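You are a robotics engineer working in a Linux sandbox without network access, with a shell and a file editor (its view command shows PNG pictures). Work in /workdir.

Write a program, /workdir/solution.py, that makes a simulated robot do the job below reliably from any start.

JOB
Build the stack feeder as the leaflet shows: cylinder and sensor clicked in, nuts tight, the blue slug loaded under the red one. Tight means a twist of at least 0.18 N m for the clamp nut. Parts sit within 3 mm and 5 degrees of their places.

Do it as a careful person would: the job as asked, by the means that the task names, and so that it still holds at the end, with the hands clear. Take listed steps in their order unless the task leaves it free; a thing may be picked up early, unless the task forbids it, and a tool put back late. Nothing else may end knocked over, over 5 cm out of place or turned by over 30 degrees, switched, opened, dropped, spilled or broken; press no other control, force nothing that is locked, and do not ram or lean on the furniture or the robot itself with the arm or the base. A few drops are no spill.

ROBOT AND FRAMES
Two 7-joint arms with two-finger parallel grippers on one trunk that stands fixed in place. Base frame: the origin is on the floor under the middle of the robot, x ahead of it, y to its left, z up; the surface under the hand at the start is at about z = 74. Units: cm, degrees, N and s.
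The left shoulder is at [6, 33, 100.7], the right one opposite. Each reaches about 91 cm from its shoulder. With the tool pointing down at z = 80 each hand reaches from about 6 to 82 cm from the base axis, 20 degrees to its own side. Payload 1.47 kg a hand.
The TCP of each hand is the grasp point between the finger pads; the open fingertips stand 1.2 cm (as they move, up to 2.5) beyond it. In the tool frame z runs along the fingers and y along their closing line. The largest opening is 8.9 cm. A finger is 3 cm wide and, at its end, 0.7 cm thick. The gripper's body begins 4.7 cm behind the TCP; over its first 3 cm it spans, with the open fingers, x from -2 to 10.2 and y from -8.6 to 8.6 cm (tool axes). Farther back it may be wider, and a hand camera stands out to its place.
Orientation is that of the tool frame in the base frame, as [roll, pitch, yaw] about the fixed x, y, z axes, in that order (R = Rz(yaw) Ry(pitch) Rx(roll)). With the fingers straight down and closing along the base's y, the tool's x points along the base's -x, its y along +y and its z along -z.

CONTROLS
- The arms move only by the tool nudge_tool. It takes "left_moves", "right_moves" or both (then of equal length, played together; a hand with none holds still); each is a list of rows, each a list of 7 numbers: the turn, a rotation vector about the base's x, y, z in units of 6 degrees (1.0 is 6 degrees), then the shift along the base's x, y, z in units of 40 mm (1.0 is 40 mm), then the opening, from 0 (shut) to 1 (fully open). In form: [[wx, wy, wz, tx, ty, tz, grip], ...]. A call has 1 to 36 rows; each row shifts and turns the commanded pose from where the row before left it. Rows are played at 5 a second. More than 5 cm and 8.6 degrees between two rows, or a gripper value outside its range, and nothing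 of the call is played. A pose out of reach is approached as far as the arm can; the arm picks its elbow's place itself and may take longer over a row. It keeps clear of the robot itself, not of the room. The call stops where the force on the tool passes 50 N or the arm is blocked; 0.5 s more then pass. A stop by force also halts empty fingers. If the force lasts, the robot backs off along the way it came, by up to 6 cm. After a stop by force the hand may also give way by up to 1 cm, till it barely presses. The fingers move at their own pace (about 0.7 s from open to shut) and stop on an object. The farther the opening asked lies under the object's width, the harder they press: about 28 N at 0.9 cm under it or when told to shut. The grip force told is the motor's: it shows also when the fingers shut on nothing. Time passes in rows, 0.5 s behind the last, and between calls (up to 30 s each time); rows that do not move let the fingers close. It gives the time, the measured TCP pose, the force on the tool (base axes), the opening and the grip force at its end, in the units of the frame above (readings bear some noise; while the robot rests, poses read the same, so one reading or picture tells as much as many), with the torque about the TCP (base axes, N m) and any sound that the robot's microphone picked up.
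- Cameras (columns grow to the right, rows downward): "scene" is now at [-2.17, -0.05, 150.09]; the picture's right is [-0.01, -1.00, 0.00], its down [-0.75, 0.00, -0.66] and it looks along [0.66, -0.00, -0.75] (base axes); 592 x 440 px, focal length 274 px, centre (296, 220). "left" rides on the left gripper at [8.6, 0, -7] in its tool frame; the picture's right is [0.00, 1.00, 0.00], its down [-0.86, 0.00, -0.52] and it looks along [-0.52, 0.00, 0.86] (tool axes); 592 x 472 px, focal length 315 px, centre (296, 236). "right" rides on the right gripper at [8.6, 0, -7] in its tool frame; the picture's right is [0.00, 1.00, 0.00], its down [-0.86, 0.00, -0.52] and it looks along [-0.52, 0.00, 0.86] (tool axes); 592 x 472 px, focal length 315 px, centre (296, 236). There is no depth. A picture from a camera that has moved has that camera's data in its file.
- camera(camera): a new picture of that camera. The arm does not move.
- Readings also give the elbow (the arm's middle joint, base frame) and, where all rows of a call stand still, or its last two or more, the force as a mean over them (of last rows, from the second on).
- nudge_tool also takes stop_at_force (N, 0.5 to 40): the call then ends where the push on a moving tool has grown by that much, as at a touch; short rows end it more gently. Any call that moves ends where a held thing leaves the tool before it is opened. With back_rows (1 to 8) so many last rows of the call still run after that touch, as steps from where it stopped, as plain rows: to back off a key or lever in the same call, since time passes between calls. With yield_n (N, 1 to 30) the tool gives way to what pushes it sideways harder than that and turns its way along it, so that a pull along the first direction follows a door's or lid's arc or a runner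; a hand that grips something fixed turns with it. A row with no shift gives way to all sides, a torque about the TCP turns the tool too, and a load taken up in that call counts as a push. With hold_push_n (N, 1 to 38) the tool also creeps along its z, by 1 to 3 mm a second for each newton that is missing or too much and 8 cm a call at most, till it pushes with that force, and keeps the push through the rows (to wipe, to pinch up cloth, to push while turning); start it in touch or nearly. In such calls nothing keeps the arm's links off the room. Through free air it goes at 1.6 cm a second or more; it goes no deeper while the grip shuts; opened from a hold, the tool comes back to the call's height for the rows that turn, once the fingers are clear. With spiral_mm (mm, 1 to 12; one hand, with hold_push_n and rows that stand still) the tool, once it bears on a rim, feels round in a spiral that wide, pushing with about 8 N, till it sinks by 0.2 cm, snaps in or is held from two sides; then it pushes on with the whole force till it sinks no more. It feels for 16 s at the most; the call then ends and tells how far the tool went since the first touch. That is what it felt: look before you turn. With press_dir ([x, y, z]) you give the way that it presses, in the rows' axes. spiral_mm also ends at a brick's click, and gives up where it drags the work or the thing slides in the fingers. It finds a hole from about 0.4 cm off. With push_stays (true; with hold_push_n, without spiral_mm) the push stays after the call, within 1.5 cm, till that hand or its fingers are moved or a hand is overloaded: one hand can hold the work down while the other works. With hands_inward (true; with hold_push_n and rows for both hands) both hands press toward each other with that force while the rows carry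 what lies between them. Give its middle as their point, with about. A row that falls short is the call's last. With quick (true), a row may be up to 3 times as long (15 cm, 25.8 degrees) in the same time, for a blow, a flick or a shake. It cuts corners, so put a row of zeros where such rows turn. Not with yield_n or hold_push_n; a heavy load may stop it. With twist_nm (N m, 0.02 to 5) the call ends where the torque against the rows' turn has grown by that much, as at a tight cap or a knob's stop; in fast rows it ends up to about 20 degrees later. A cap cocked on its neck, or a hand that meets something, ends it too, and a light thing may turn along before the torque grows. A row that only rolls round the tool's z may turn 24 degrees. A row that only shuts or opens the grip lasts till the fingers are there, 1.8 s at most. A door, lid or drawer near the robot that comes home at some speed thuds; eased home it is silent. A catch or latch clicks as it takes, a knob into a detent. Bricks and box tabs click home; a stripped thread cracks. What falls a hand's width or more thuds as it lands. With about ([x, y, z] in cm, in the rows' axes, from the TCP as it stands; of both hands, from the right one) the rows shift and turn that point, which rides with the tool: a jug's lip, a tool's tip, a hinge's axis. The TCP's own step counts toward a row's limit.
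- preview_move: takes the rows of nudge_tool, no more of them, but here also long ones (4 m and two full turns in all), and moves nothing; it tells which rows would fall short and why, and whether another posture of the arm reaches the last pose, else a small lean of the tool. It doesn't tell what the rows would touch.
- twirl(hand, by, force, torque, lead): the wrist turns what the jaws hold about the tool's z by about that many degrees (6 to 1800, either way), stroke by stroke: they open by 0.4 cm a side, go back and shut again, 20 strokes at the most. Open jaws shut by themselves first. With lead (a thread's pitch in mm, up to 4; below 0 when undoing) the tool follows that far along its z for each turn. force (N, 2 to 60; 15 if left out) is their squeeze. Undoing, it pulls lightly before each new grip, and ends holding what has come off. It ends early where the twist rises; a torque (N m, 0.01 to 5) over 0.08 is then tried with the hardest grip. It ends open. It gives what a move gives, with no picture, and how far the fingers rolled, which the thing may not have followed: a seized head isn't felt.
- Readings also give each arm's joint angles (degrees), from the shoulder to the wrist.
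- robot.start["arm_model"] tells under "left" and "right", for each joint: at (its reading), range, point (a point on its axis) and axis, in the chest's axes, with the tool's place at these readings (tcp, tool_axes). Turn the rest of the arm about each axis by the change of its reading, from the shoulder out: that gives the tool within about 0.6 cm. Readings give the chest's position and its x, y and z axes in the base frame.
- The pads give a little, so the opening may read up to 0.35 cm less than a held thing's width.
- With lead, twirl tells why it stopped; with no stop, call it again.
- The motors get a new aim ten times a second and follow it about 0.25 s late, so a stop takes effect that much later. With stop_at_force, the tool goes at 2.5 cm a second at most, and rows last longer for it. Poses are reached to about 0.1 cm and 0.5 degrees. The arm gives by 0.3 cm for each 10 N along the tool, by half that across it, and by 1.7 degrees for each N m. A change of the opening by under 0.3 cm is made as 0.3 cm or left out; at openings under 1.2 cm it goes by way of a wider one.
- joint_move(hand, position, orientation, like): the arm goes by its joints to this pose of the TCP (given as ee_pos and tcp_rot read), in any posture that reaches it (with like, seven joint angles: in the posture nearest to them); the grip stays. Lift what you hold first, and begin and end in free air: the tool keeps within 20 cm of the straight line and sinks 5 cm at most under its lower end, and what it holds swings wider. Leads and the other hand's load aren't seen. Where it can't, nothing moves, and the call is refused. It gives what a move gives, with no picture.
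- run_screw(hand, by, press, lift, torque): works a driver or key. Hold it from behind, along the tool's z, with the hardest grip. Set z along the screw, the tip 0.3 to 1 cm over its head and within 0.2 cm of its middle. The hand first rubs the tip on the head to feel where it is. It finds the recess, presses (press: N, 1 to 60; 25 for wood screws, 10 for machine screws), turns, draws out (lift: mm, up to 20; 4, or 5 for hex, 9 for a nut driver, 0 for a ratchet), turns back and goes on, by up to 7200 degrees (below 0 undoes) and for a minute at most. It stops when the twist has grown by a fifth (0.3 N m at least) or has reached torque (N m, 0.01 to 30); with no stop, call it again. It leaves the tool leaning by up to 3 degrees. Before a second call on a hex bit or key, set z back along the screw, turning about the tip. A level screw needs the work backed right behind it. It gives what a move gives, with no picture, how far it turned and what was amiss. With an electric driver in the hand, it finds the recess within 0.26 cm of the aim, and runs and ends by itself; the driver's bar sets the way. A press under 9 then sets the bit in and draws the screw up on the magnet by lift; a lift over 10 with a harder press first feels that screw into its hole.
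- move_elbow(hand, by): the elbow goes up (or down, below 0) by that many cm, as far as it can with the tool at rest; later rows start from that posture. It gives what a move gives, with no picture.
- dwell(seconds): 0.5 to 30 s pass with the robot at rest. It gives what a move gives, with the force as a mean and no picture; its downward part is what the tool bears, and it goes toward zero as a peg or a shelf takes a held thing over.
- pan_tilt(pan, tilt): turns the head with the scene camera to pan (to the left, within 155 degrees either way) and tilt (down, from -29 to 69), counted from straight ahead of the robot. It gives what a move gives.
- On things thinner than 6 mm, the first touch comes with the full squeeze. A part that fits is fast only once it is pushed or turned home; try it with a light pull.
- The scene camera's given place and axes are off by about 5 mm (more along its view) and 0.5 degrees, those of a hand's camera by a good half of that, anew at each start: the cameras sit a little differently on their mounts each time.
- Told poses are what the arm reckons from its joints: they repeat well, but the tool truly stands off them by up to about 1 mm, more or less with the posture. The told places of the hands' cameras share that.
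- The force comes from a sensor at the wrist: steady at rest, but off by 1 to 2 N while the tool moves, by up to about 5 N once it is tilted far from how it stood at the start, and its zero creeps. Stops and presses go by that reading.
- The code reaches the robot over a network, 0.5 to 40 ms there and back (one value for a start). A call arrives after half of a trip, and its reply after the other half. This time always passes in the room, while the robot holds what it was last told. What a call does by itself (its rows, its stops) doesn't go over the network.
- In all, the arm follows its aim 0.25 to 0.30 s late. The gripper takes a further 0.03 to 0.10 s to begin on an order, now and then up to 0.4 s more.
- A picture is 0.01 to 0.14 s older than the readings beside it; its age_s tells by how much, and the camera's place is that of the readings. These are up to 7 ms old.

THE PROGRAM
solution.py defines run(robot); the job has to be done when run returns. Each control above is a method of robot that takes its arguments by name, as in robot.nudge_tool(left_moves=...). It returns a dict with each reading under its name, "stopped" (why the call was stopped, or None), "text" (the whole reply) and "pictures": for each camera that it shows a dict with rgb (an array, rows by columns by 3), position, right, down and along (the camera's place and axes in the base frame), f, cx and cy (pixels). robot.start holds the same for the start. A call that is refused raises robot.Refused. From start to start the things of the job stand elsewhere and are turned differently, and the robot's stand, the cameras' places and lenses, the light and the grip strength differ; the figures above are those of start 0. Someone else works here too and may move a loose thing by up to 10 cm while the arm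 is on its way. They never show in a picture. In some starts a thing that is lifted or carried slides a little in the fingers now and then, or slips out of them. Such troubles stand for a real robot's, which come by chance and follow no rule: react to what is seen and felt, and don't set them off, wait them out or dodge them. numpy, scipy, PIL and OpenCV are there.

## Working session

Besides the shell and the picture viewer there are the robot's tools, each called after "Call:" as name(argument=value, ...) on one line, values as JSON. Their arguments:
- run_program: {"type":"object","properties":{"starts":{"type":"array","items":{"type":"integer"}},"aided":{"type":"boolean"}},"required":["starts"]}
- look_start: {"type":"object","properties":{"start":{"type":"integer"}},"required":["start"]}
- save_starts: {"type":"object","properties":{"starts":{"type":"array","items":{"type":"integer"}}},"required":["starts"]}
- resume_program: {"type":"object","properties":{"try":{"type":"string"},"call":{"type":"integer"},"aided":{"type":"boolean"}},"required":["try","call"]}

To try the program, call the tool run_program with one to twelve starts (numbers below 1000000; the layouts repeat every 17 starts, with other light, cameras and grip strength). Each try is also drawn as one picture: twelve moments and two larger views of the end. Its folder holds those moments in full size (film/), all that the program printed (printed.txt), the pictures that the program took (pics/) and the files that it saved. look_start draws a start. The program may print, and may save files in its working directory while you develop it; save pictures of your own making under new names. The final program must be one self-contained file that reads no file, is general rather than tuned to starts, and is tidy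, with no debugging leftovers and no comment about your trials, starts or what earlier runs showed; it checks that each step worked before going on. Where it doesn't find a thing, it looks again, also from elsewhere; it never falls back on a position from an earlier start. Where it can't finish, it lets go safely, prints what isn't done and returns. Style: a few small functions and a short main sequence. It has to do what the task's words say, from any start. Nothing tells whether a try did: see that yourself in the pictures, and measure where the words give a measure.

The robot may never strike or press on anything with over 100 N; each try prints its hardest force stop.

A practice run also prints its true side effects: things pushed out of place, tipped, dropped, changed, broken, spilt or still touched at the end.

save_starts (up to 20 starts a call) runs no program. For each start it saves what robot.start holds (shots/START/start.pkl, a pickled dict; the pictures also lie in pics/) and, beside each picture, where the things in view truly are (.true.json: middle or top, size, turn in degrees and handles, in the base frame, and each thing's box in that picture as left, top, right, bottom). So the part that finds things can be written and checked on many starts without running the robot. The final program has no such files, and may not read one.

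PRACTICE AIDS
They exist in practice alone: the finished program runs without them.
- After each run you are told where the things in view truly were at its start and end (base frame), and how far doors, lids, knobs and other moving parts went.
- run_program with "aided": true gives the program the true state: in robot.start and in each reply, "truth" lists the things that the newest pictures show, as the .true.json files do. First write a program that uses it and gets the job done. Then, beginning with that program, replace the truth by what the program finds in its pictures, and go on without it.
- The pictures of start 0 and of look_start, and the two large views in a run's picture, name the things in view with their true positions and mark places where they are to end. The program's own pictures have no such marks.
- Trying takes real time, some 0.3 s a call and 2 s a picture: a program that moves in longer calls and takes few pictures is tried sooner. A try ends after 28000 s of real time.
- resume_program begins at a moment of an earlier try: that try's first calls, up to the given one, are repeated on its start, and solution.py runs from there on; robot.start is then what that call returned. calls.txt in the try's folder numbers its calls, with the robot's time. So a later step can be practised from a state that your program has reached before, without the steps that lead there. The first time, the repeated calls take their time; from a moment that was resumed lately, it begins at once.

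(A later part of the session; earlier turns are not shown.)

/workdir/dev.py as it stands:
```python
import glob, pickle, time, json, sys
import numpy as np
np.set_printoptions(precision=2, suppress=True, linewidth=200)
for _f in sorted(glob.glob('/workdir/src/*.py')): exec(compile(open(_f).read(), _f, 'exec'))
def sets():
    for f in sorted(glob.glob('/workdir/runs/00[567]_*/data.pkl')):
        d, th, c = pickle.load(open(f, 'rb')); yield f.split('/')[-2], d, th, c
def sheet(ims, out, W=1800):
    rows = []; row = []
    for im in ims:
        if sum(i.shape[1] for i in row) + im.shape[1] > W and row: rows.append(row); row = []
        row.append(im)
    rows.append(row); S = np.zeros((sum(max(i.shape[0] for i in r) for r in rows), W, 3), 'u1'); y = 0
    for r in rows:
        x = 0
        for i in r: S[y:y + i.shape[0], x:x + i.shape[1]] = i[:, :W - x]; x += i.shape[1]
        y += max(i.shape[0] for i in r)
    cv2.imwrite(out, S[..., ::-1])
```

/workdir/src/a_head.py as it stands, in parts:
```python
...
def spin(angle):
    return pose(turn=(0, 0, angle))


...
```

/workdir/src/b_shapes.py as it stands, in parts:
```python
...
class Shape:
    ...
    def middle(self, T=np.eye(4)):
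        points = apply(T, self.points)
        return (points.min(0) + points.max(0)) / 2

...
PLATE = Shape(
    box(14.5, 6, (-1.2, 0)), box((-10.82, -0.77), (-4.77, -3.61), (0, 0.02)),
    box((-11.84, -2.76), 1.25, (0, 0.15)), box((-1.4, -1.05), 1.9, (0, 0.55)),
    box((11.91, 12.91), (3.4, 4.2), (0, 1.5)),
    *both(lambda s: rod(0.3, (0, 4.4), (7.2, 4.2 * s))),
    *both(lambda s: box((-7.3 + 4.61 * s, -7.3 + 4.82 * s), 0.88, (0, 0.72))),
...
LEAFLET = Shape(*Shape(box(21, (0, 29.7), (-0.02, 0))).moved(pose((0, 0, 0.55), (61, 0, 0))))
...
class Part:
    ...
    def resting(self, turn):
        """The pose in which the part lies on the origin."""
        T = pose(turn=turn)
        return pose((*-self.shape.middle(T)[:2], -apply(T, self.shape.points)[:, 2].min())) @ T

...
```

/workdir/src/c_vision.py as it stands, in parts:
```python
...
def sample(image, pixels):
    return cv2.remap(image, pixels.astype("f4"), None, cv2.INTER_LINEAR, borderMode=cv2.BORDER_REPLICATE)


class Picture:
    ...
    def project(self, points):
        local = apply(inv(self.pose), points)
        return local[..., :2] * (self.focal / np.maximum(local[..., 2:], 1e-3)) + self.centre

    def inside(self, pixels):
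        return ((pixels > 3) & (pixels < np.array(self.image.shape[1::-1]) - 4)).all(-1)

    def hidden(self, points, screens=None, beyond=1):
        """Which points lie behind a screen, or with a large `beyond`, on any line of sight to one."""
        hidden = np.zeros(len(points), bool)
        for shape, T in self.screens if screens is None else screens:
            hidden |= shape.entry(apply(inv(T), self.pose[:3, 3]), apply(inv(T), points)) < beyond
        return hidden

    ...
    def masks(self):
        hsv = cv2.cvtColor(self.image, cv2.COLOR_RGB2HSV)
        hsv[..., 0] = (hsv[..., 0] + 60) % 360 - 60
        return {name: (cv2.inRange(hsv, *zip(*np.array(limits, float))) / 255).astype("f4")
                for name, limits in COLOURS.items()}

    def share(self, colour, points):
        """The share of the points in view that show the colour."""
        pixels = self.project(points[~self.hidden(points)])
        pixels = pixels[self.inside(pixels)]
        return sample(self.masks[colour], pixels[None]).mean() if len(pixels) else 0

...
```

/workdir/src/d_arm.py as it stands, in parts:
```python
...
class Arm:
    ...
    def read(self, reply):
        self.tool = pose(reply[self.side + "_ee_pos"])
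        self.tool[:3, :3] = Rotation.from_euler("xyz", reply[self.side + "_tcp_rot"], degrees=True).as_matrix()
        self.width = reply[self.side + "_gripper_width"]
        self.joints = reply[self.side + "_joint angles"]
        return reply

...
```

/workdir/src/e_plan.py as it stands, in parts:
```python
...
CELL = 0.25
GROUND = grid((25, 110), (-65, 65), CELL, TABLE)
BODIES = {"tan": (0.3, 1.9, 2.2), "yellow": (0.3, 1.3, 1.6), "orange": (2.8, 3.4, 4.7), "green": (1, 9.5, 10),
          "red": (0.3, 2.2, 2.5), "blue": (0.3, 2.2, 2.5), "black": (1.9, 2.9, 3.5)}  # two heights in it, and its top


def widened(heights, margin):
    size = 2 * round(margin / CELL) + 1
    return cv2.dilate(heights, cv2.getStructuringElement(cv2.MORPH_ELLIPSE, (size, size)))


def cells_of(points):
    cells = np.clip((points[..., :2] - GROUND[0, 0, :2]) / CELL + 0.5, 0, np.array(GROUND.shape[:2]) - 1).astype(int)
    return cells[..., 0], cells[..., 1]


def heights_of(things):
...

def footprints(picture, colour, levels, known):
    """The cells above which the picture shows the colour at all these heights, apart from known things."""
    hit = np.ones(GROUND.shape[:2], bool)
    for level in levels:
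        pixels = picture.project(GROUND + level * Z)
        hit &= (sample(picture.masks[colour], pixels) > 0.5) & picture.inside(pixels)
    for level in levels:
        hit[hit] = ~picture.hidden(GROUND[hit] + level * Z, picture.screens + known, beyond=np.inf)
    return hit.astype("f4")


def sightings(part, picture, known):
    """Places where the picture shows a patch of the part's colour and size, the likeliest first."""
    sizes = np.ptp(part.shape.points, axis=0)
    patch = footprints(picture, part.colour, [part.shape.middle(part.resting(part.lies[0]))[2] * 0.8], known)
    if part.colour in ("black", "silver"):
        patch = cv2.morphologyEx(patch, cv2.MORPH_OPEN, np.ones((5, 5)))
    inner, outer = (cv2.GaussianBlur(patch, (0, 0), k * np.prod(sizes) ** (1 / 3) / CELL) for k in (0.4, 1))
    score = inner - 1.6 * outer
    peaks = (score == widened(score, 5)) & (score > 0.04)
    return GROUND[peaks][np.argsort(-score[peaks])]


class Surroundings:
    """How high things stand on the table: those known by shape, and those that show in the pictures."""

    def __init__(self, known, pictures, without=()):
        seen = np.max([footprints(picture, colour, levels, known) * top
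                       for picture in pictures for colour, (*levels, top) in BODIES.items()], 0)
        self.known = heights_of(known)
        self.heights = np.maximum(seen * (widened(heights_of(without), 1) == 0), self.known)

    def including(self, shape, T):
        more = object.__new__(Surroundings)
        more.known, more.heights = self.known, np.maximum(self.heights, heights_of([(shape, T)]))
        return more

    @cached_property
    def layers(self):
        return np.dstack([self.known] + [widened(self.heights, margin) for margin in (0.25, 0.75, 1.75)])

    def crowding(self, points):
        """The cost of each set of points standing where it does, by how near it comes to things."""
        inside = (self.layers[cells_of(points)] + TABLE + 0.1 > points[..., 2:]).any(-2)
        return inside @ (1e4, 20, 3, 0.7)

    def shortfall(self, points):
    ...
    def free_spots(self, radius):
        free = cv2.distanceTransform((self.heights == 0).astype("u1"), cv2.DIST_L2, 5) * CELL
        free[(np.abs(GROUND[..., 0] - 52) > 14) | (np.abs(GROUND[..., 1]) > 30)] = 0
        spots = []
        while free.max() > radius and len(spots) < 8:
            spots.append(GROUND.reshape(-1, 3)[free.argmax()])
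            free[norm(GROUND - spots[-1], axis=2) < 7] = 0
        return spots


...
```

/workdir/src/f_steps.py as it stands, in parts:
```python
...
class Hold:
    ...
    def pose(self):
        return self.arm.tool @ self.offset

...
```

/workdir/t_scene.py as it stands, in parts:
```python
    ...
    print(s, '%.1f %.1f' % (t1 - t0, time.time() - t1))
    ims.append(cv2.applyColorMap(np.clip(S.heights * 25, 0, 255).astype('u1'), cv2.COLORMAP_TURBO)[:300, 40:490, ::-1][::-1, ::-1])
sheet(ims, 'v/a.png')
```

View /workdir/v/a.png

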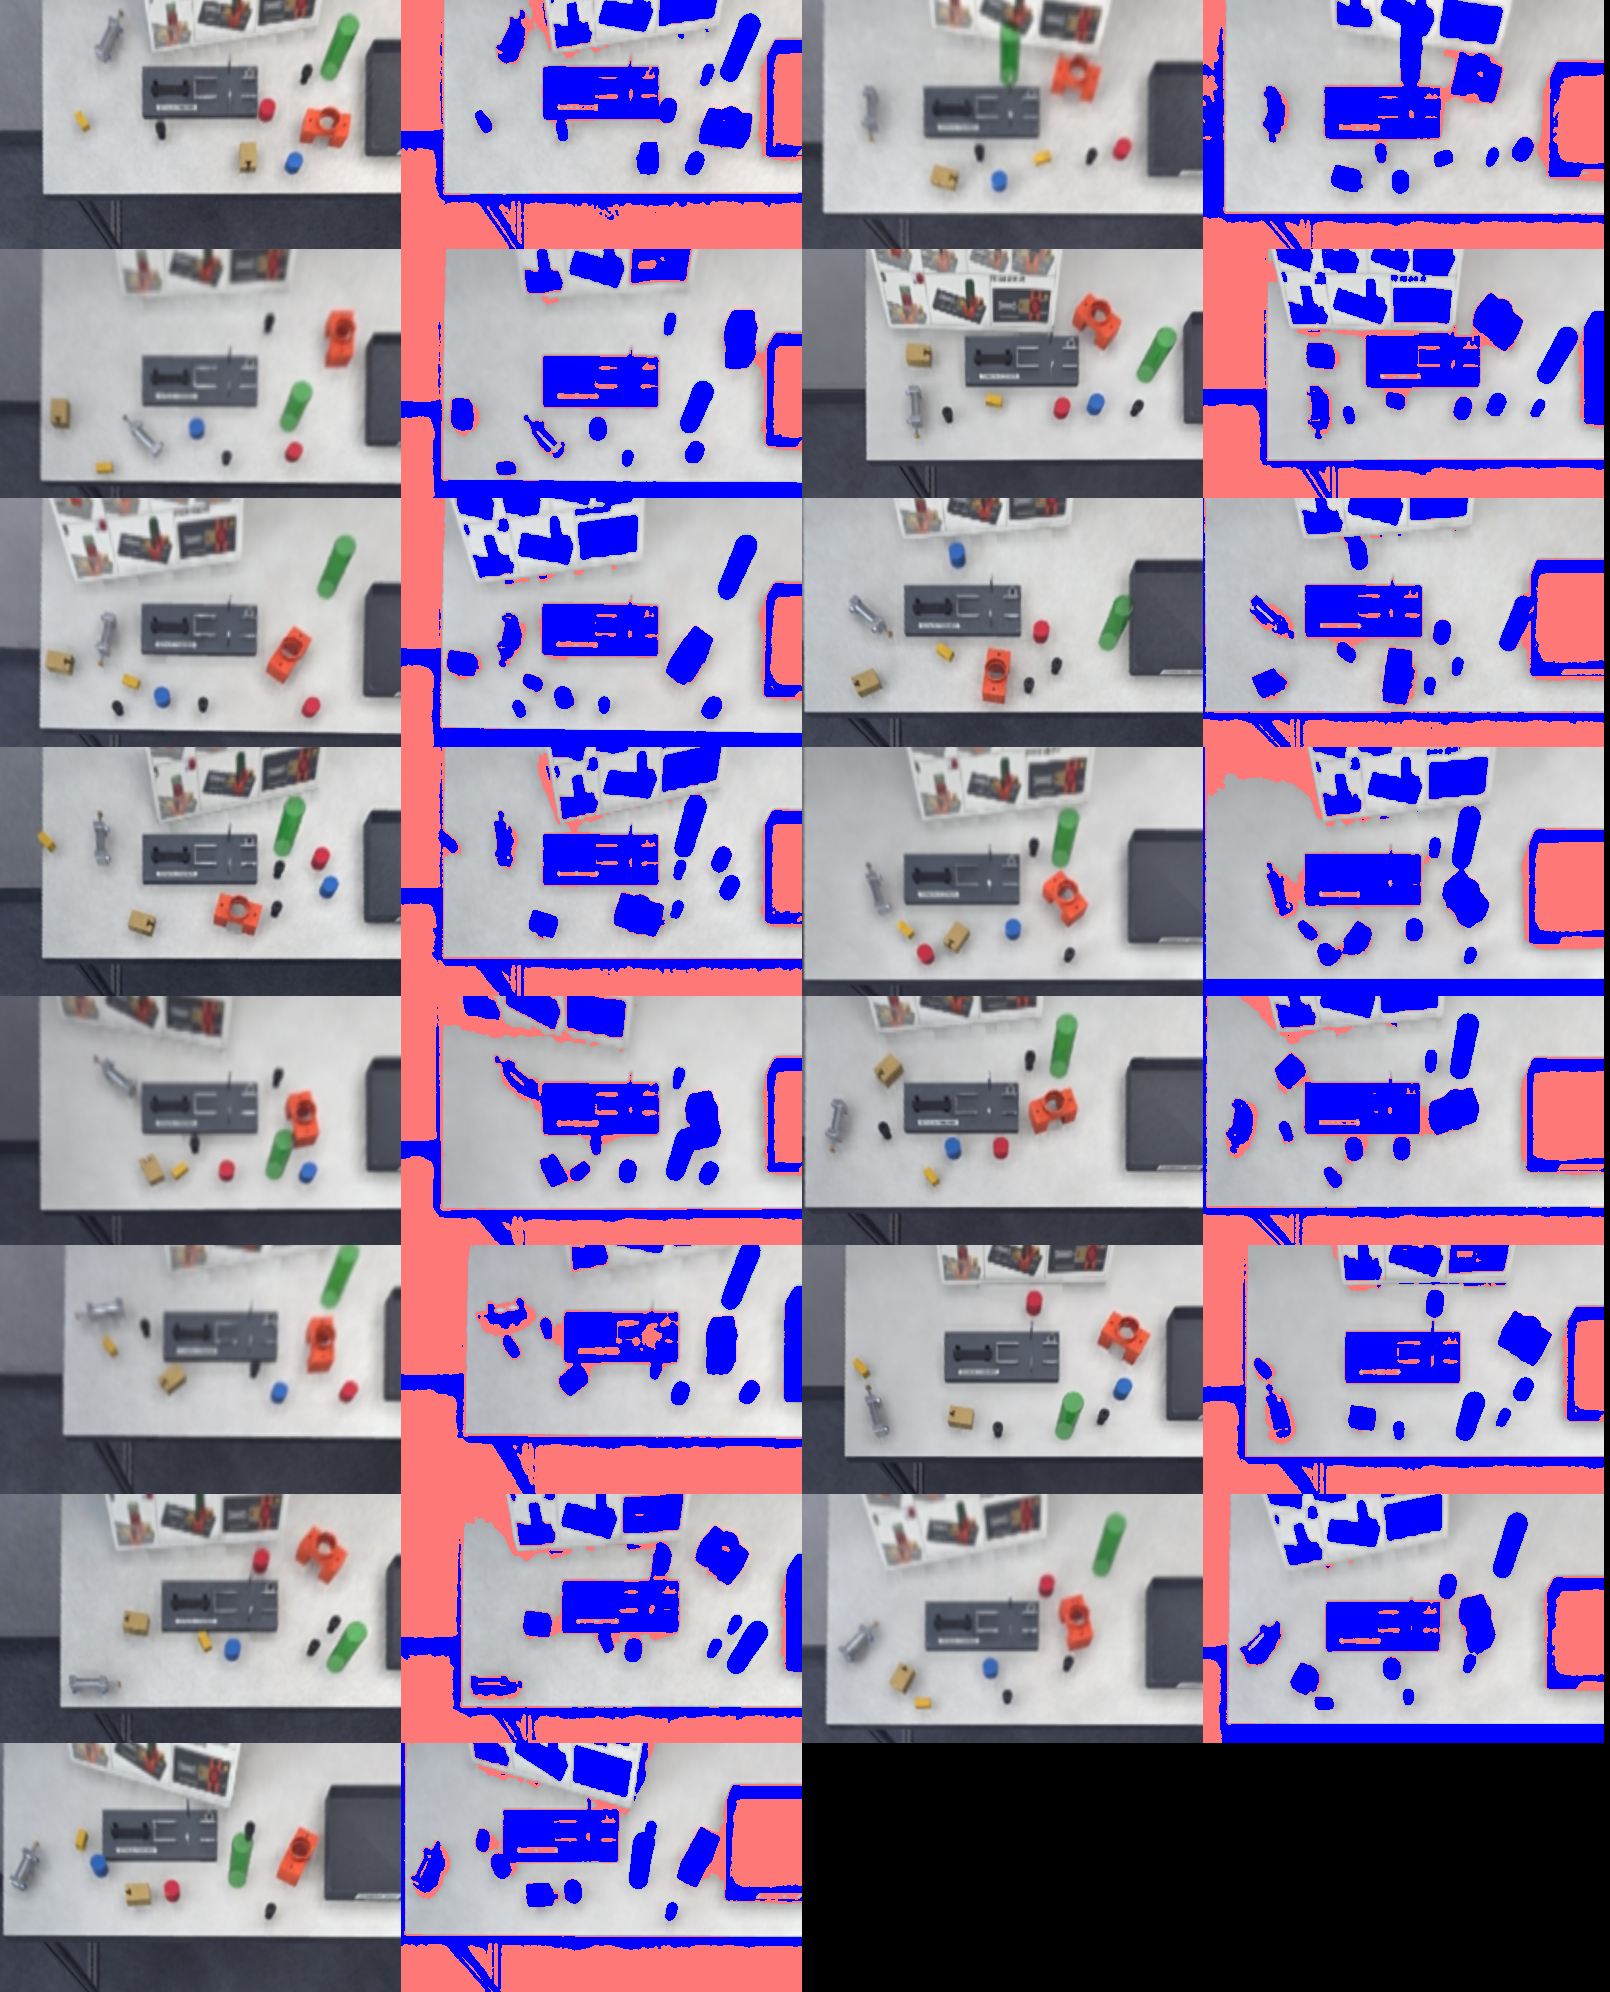

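```bash
cd /workdir; python - <<'EOF'
s = open('src/e_plan.py').read()
i = s.index('def footprints'); j = s.index('    def crowding')
s = s[:i] + '''def footprints(picture, colour, levels, known):
    """The cells above which the picture shows the colour at all these heights, or cannot see the lower ones."""
    shown = [picture.shows(colour, GROUND + level * Z) for level in levels]
    hit = shown[-1].copy()
    for level, seen in zip(levels[:-1], shown):
        hit[hit] = seen[hit] | picture.hidden(GROUND[hit] + level * Z, known)
    lookalikes = [thing for thing in known if colour in DRAB or thing[0] not in (PLATE, LEAFLET)]
    hit[hit] = ~picture.hidden(GROUND[hit] + levels[-1] * Z, picture.screens + lookalikes, beyond=np.inf)
    hit[hit] = ~picture.hidden(GROUND[hit] + levels[0] * Z, [thing for thing in known if thing[0] is LEAFLET], beyond=np.inf)
    return hit


def brightness(picture, level):
    """How bright the picture is over each cell, and how bright the table is around it."""
    here = sample(picture.image.min(2), picture.project(GROUND + level * Z))
    return here, cv2.morphologyEx(cv2.GaussianBlur(here, (0, 0), 1.5), cv2.MORPH_CLOSE, np.ones((41, 41)))


def sightings(part, picture, known):
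    """Places where the picture shows a patch of the part's colour, those of about its size first."""
    level = 0.8 * part.shape.middle(part.resting(part.lies[0]))[2]
    here, table = brightness(picture, level)
    patches = (footprints(picture, part.colour, [level], known) & (here < 0.85 * table)).astype("u1")
    if part.colour in DRAB:
        patches = cv2.morphologyEx(patches * (table > 0.65), cv2.MORPH_OPEN, np.ones((4, 4)))
    _, _, stats, middles = cv2.connectedComponentsWithStats(cv2.morphologyEx(patches, cv2.MORPH_CLOSE, disc(0.75)))
    sizes = np.ptp(part.shape.points, axis=0)
    misfit = np.abs(np.log(stats[1:, cv2.CC_STAT_AREA] * CELL ** 2 / (1.3 * np.prod(sizes) ** (2 / 3))))
    spots = GROUND[0, 0] + CELL * np.c_[middles[1:, ::-1], np.zeros(len(misfit))]
    return [spots[k] for k in np.argsort(misfit) if misfit[k] < 2]


class Surroundings:
    """How high things stand on the table: those known by shape, and those that show in the pictures."""

    def __init__(self, known, pictures, without=()):
        seen = np.max([footprints(picture, colour, levels, known) * np.float32(top)
                       for picture in pictures for colour, (*levels, top) in BODIES.items()], 0)
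        here, table = brightness(pictures[0], 0.5)
        vacated = widened(heights_of(without), 1) > 0
        self.bare = (here > 0.85 * table) & (table > 0.65) | vacated
        self.known = heights_of(known)
        self.heights = np.maximum(seen * ~vacated, self.known)
        self.layers = np.dstack([self.known] + [widened(self.heights, margin) for margin in (0.25, 0.75, 1.75)])

    def add(self, shape, T):
        self.layers[..., -1] = np.maximum(self.layers[..., -1], widened(heights_of([(shape, T)]), 1.75))

''' + s[j:]
s = s.replace('''def widened(heights, margin):
    size = 2 * round(margin / CELL) + 1
    return cv2.dilate(heights, cv2.getStructuringElement(cv2.MORPH_ELLIPSE, (size, size)))
''', '''def disc(radius):
    return cv2.getStructuringElement(cv2.MORPH_ELLIPSE, (2 * round(radius / CELL) + 1,) * 2)


def widened(heights, margin):
    return cv2.dilate(heights, disc(margin))
''').replace('''# two heights in it, and its top
''', '''# two heights in it, and its top
DRAB = "black", "silver"
''').replace('cv2.distanceTransform((self.heights == 0).astype("u1")', 'cv2.distanceTransform((self.bare & (self.heights == 0)).astype("u1")')
open('src/e_plan.py', 'w').write(s)
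s = open('src/c_vision.py').read()
i = s.index('    def share('); j = s.index('    @cached_property\n    def edge_maps')
s = s[:i] + '''    def shows(self, colour, points):
        pixels = self.project(points)
        return (sample(self.masks[colour], pixels) > 0.5) & self.inside(pixels)

''' + s[j:]
open('src/c_vision.py', 'w').write(s)
s = open('t_scene.py').read().replace('[:300, 40:490, ::-1][::-1, ::-1]', '[:300, 40:490, ::-1][::-1, ::-1]').replace("    ims.append(cv2.applyColorMap(np.clip(S.heights * 25", "    H = S.heights + 0.6 * ~S.bare\n    for q in S.free_spots(3): cv2.circle(H, tuple(int(v) for v in cells_of(q))[::-1], 3, 7, -1)\n    ims.append(cv2.applyColorMap(np.clip(H * 25")
open('t_scene.py', 'w').write(s)
EOF
python t_scene.py
```

```text
005_start18 leaflet [0.53 1.21] 0.5 0.70 | push 0.3,42.7 | cyli 0.8,58.4 | sens 0.9 | brid 0.6 | near 26.6,1.2,0.8 | tube 2.5 | blue 0.4 | red  0.5 1.1 0.2
006_start17 leaflet [0.26 1.5 ] 0.0 0.73 | push 0.3,25.1 | cyli 46.0,1.4,93.3 | sens 0.6 | brid 0.7 | near 18.7,0.9,36.7 | tube 0.6,62.8 | blue 0.4 | red  0.3 1.0 0.2
006_start19 leaflet [0.28 1.08] -0.8 0.75 | push 0.6,17.2 | cyli 0.9,19.2,71.3 | sens 0.3 | brid 0.5 | near 0.8,0.6 | tube 1.4 | blue 0.4 | red  0.2 1.0 0.2
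006_start20 leaflet [-0.05 -0.14] -0.2 0.75 | push 0.5,22.3 | cyli 2.0,47.9,85.4 | sens 0.4 | brid 0.4 | near 15.6,1.1,1.0 | tube 1.6 | blue 0.6 | red  0.6 1.1 0.2
006_start21 leaflet [0.31 1.46] -1.5 0.70 | push 1.1,17.7 | cyli 1.5,86.0,9.3 | sens 0.3 | brid 0.2 | near 1.3,0.9 | tube 1.8 | blue 0.6 | red  0.4 1.1 0.2
006_start22 leaflet [0.86 1.7 ] 0.5 0.77 | push 0.1,21.0 | cyli 48.2,1.2,16.2 | sens 0.7 | brid 0.3 | near 22.7,0.4,0.4 | tube 1.7,36.1 | blue 0.6 | red  0.4 1.1 0.2
006_start23 leaflet [-0.01  0.12] -0.1 0.85 | push 0.7,31.9 | cyli 1.0,39.2,18.9 | sens 0.7 | brid 0.6 | near 0.8,1.0 | tube 1.8 | blue 0.5 | red  0.3 1.1 0.2
006_start24 leaflet [-0.03  0.82] -0.4 0.81 | push 0.3,13.3 | cyli 98.1,1.1,22.7 | sens 0.4 | brid 0.3 | near 0.7,19.3,0.7 | tube 1.9,51.7,45.2 | blue 0.3 | red  0.2 1.1 0.2
006_start25 leaflet [-0.08  1.75] 1.6 0.76 | push 0.2,6.8 | cyli 2.1,67.9,28.8 | sens 0.6 | brid 0.8 | near 1.2,0.9 | tube 1.5 | blue 0.8 | red  0.4 1.1 0.2
007_start26 leaflet [-0.25  0.17] -0.9 0.92 | push 0.5,28.3 | cyli 49.4,1.5,47.7 | sens 0.1 | brid 0.6 | near 1.0,34.2,1.0 | tube 55.2,1.9,43.6 | blue 0.7 | red  0.7 1.0 0.2
007_start27 leaflet [0.42 0.42] 0.0 0.87 | push 1.0,18.0 | cyli 2.2 | sens 0.7 | brid 0.5 | near 1.2,1.0 | tube 2.2 | blue 0.7 | red  0.6 1.1 0.2
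007_start29 leaflet [-0.04  0.23] -0.6 0.87 | push 0.6,27.9 | cyli 1.1,57.9,60.5 | sens 0.6 | brid 0.7 | near 61.1,0.8,0.9 | tube 1.6 | blue 0.6 | red  0.4 1.1 0.2
007_start31 leaflet [0.26 1.3 ] 0.3 0.70 | push 0.3,17.6 | cyli 64.6,1.0,95.5 | sens 0.3 | brid 0.8 | near 0.7,0.9 | tube 2.0 | blue 0.4 | red  0.7 1.1 0.2
007_start32 leaflet [ 0.29 -0.4 ] 0.1 0.82 | push 0.6,7.8 | cyli 1.1,47.8,17.1 | sens 0.4 | brid 0.4 | near 23.7,1.1,1.2 | tube 41.3,1.6 | blue 0.7 | red  0.4 1.1 0.2
007_start33 leaflet [-0.11  0.41] -1.0 0.91 | push 0.4,20.1 | cyli 60.1,1.0,72.3 | sens 0.8 | brid 0.3 | near 17.7,35.8,0.9 | tube 1.5,53.5,51.5 | blue 0.6 | red  0.5 1.1 0.2
```

View /workdir/v/a.png

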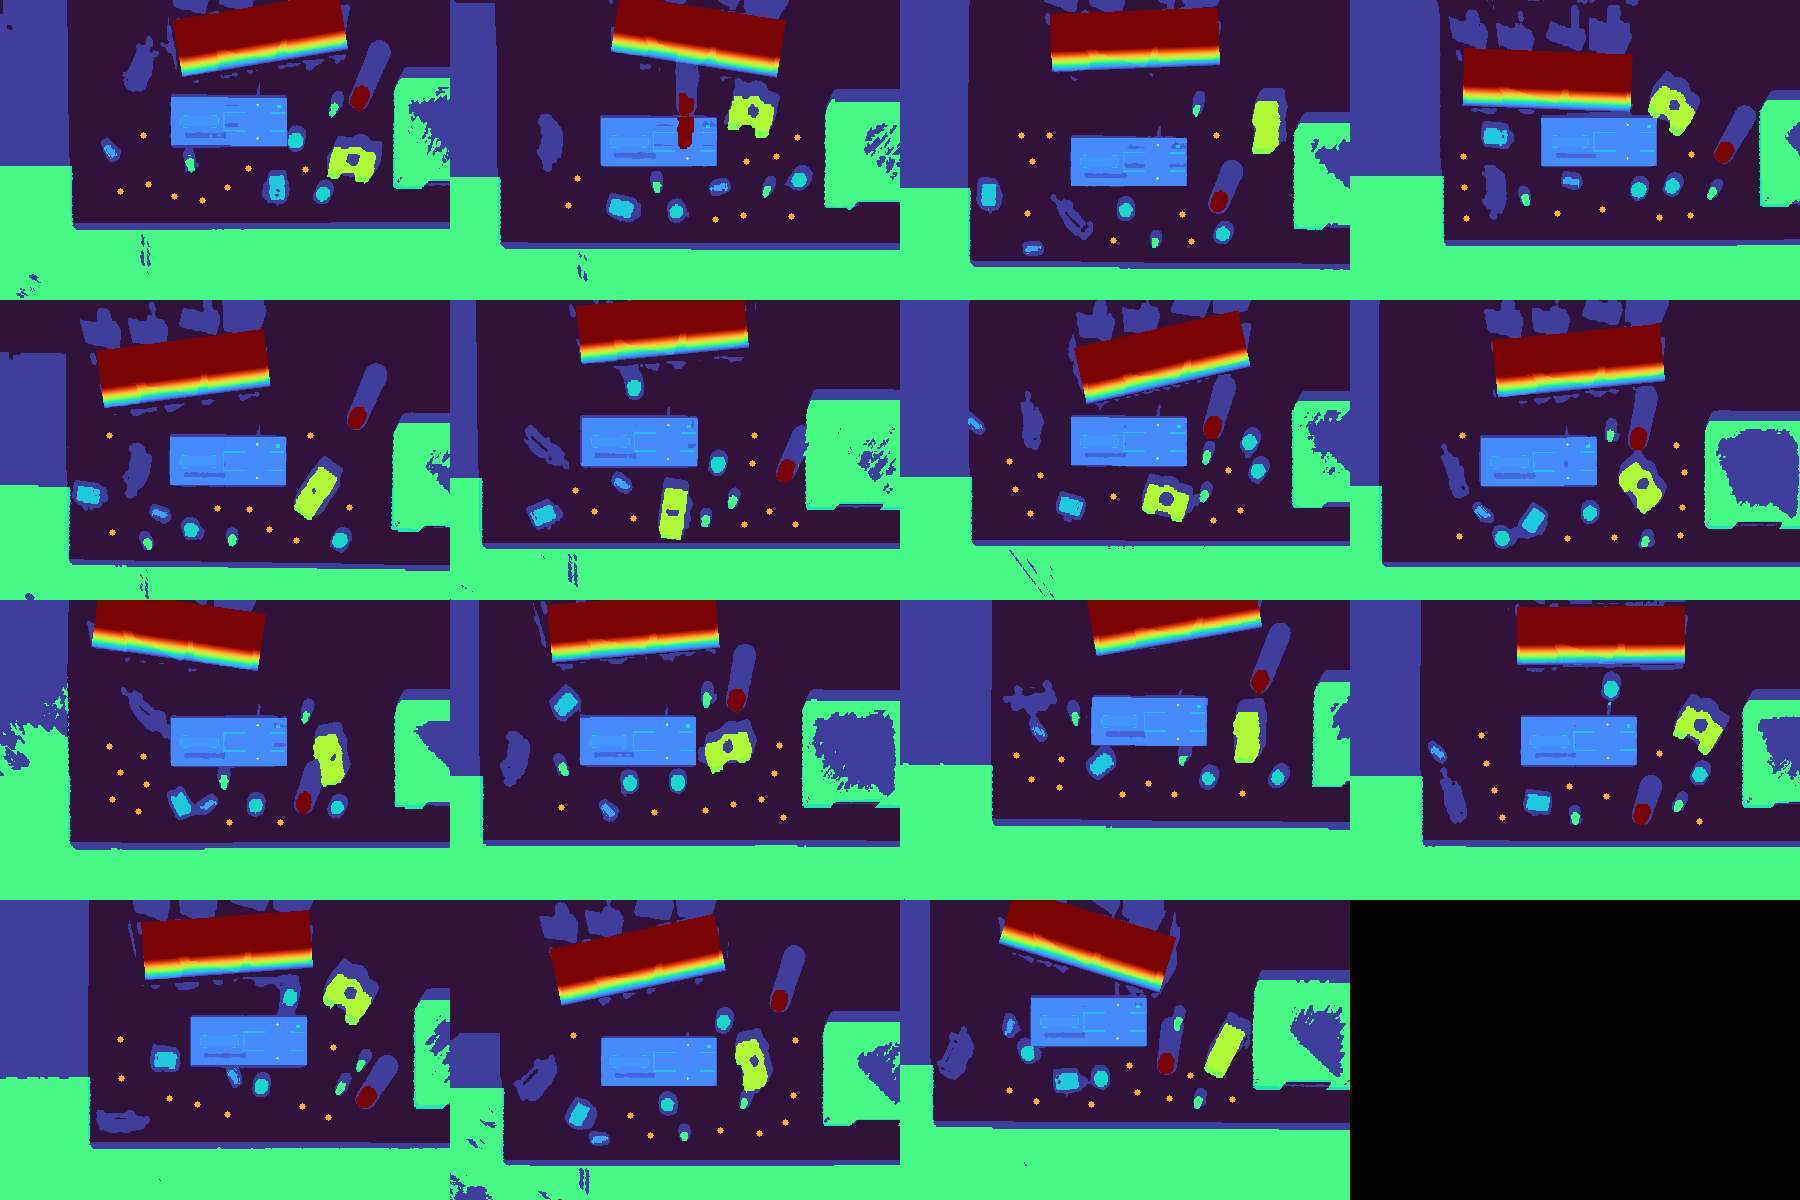

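```bash
cd /workdir; python - <<'EOF'
s = open('src/e_plan.py').read()
i = s.index('def footprints'); j = s.index('    def add(')
s = s[:i] + '''def footprints(picture, colour, levels, known):
    """The cells above which the picture shows the colour at all these heights, or cannot see the lower ones."""
    hit = picture.shows(colour, GROUND + levels[-1] * Z)
    for level in levels[:-1]:
        hit[hit] = picture.shows(colour, GROUND + level * Z)[hit] | picture.hidden(GROUND[hit] + level * Z, known)
    for shape, T in picture.screens + known:
        if shape is not PLATE or colour in DRAB:
            level = levels[0] if shape is LEAFLET else levels[-1]
            hit[hit] = ~picture.hidden(GROUND[hit] + level * Z, [(shape, T)], beyond=np.inf)
    return hit


def bare_table(picture, level):
    """The cells that look bright, and about as bright as anything near them."""
    here = sample(picture.image.min(2), picture.project(GROUND + level * Z))
    near = cv2.morphologyEx(cv2.GaussianBlur(here, (0, 0), 1.5), cv2.MORPH_CLOSE, np.ones((41, 41)))
    return (here > 0.85 * near) & (near > 0.65)


def sightings(part, picture, known):
    """Places where the picture shows a patch of the part's colour; those of its size that stand alone come first."""
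    level = 0.8 * part.shape.middle(part.resting(part.lies[0]))[2]
    area = 1.3 * np.prod(np.ptp(part.shape.points, axis=0)) ** (2 / 3) / CELL ** 2
    bare = bare_table(picture, level)
    patches = (footprints(picture, part.colour, [level], known) & ~bare).astype("u1")
    if part.colour in DRAB:
        patches = cv2.morphologyEx(patches, cv2.MORPH_OPEN, np.ones((4, 4)))
    count, labels = cv2.connectedComponents(cv2.morphologyEx(patches, cv2.MORPH_CLOSE, disc(0.75)))
    found = []
    for patch in ((labels == label).astype("u1") for label in range(1, count)):
        misfit = abs(np.log(patch.sum() / area))
        if misfit < 2:
            rim = widened(patch, 2.5) > widened(patch, 1.25)
            found.append((misfit - 4 * bare[rim].mean(), GROUND[patch > 0].mean(0)))
    return [spot for _, spot in sorted(found, key=lambda item: item[0])]


class Surroundings:
    """How high things stand on the table: those known by shape, and those that show in the pictures."""

    def __init__(self, known, pictures, without=()):
        seen = np.max([footprints(picture, colour, levels, known) * np.float32(top)
                       for picture in pictures for colour, (*levels, top) in BODIES.items()], 0)
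        vacated, built = widened(heights_of(without), 1) > 0, heights_of(known)
        self.heights = np.where(built > 0, built, seen * ~vacated)
        self.free = (bare_table(pictures[0], 0.5) | vacated) & (self.heights == 0)
        self.layers = np.dstack([built] + [widened(self.heights, margin) for margin in (0.25, 0.75, 1.75)])

''' + s[j:]
s = s.replace('cv2.distanceTransform((self.bare & (self.heights == 0)).astype("u1")', 'cv2.distanceTransform(self.free.astype("u1")')
open('src/e_plan.py', 'w').write(s)
s = open('t_scene.py').read().replace('~S.bare', '~S.free')
open('t_scene.py', 'w').write(s)
EOF
python t_scene.py | cut -d'|' -f2-; cat > t_s2.py <<'EOF'
from dev import *
plate = pose((64.495, 5.147, 75.2)) @ spin(-90); leaflet = pose((82.352, -3.232, 74)) @ spin(-99)
def load(f):
    j = json.load(open(f.replace('.png', '.json'))); j['rgb'] = cv2.imread(f)[..., ::-1]; return j
fs = sorted(glob.glob('runs/010_start0/pics/*_scene.png'))[1:]
print(load(fs[0]).keys())
EOF
python t_s2.py
```

```text
 push 0.3,42.7 | cyli 0.8,58.4,45.6 | sens 0.9 | brid 0.6 | near 1.2,0.8 | tube 2.5 | blue 0.4 | red  0.5 1.1 0.2
 push 0.3,25.1 | cyli 1.4,46.0,93.3 | sens 0.6 | brid 0.7 | near 0.6,0.9 | tube 0.6,62.8 | blue 0.4 | red  0.3 1.0 0.2
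 push 0.6,17.2 | cyli 0.9,80.0,19.2 | sens 0.3 | brid 0.5 | near 0.8,0.6 | tube 1.4 | blue 0.4 | red  0.2 1.0 0.2
 push 0.5,22.3 | cyli 2.0,85.4,14.9 | sens 0.4 | brid 0.4 | near 1.1,1.0 | tube 1.6 | blue 0.6 | red  0.6 1.1 0.2
 push 17.7,1.1 | cyli 1.5,73.5,9.3 | sens 0.3 | brid 0.2 | near 1.3,0.9 | tube 1.8 | blue 0.6 | red  0.4 1.1 0.2
 push 0.1,21.0 | cyli 48.2,1.2,88.8 | sens 0.7 | brid 0.3 | near 0.4,0.4 | tube 1.7,36.2 | blue 0.6 | red  0.4 1.0 0.2
 push 0.7,32.0 | cyli 1.0,83.8,18.9 | sens 0.7 | brid 0.6 | near 0.8,1.0 | tube 1.8 | blue 0.5 | red  0.3 1.0 0.2
 push 13.3,0.3 | cyli 1.1,86.0,22.7 | sens 0.4 | brid 0.3 | near 0.7,0.7 | tube 1.9,48.6 | blue 0.3 | red  0.2 1.0 0.2
 push 0.2,6.8 | cyli 2.1,67.9,28.8 | sens 0.6 | brid 0.8 | near 0.9,1.2,47.2 | tube 1.5 | blue 0.8 | red  0.4 1.1 0.2
 push 0.5,28.3 | cyli 1.5,93.5,47.7 | sens 0.1 | brid 0.6 | near 1.0,1.0,34.2 | tube 1.9,49.5 | blue 0.7 | red  0.7 1.0 0.2
 push 18.0,1.0 | cyli 2.2,47.5,27.1 | sens 0.7 | brid 0.5 | near 1.2,1.0 | tube 2.2 | blue 0.7 | red  0.6 1.1 0.2
 push 0.6,27.9 | cyli 1.1,98.4,60.5 | sens 0.6 | brid 0.7 | near 0.8,0.9,61.1 | tube 1.6 | blue 0.6 | red  0.4 1.0 0.2
 push 0.3,17.6 | cyli 1.0,95.5,36.9 | sens 0.3 | brid 0.8 | near 0.7,0.9 | tube 2.0 | blue 0.4 | red  0.7 1.0 0.2
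 push 0.6,7.8 | cyli 1.1,47.8,17.1 | sens 0.4 | brid 0.4 | near 1.2,1.1 | tube 1.6,41.3 | blue 0.7 | red  0.4 1.0 0.2
 push 0.4,20.1 | cyli 1.0,60.1,46.5 | sens 0.8 | brid 0.3 | near 0.6,0.9 | tube 1.5,52.8 | blue 0.6 | red  0.5 1.0 0.2
dict_keys(['position', 'right', 'down', 'along', 'f', 'cx', 'cy', 'age_s', 'rgb'])
```

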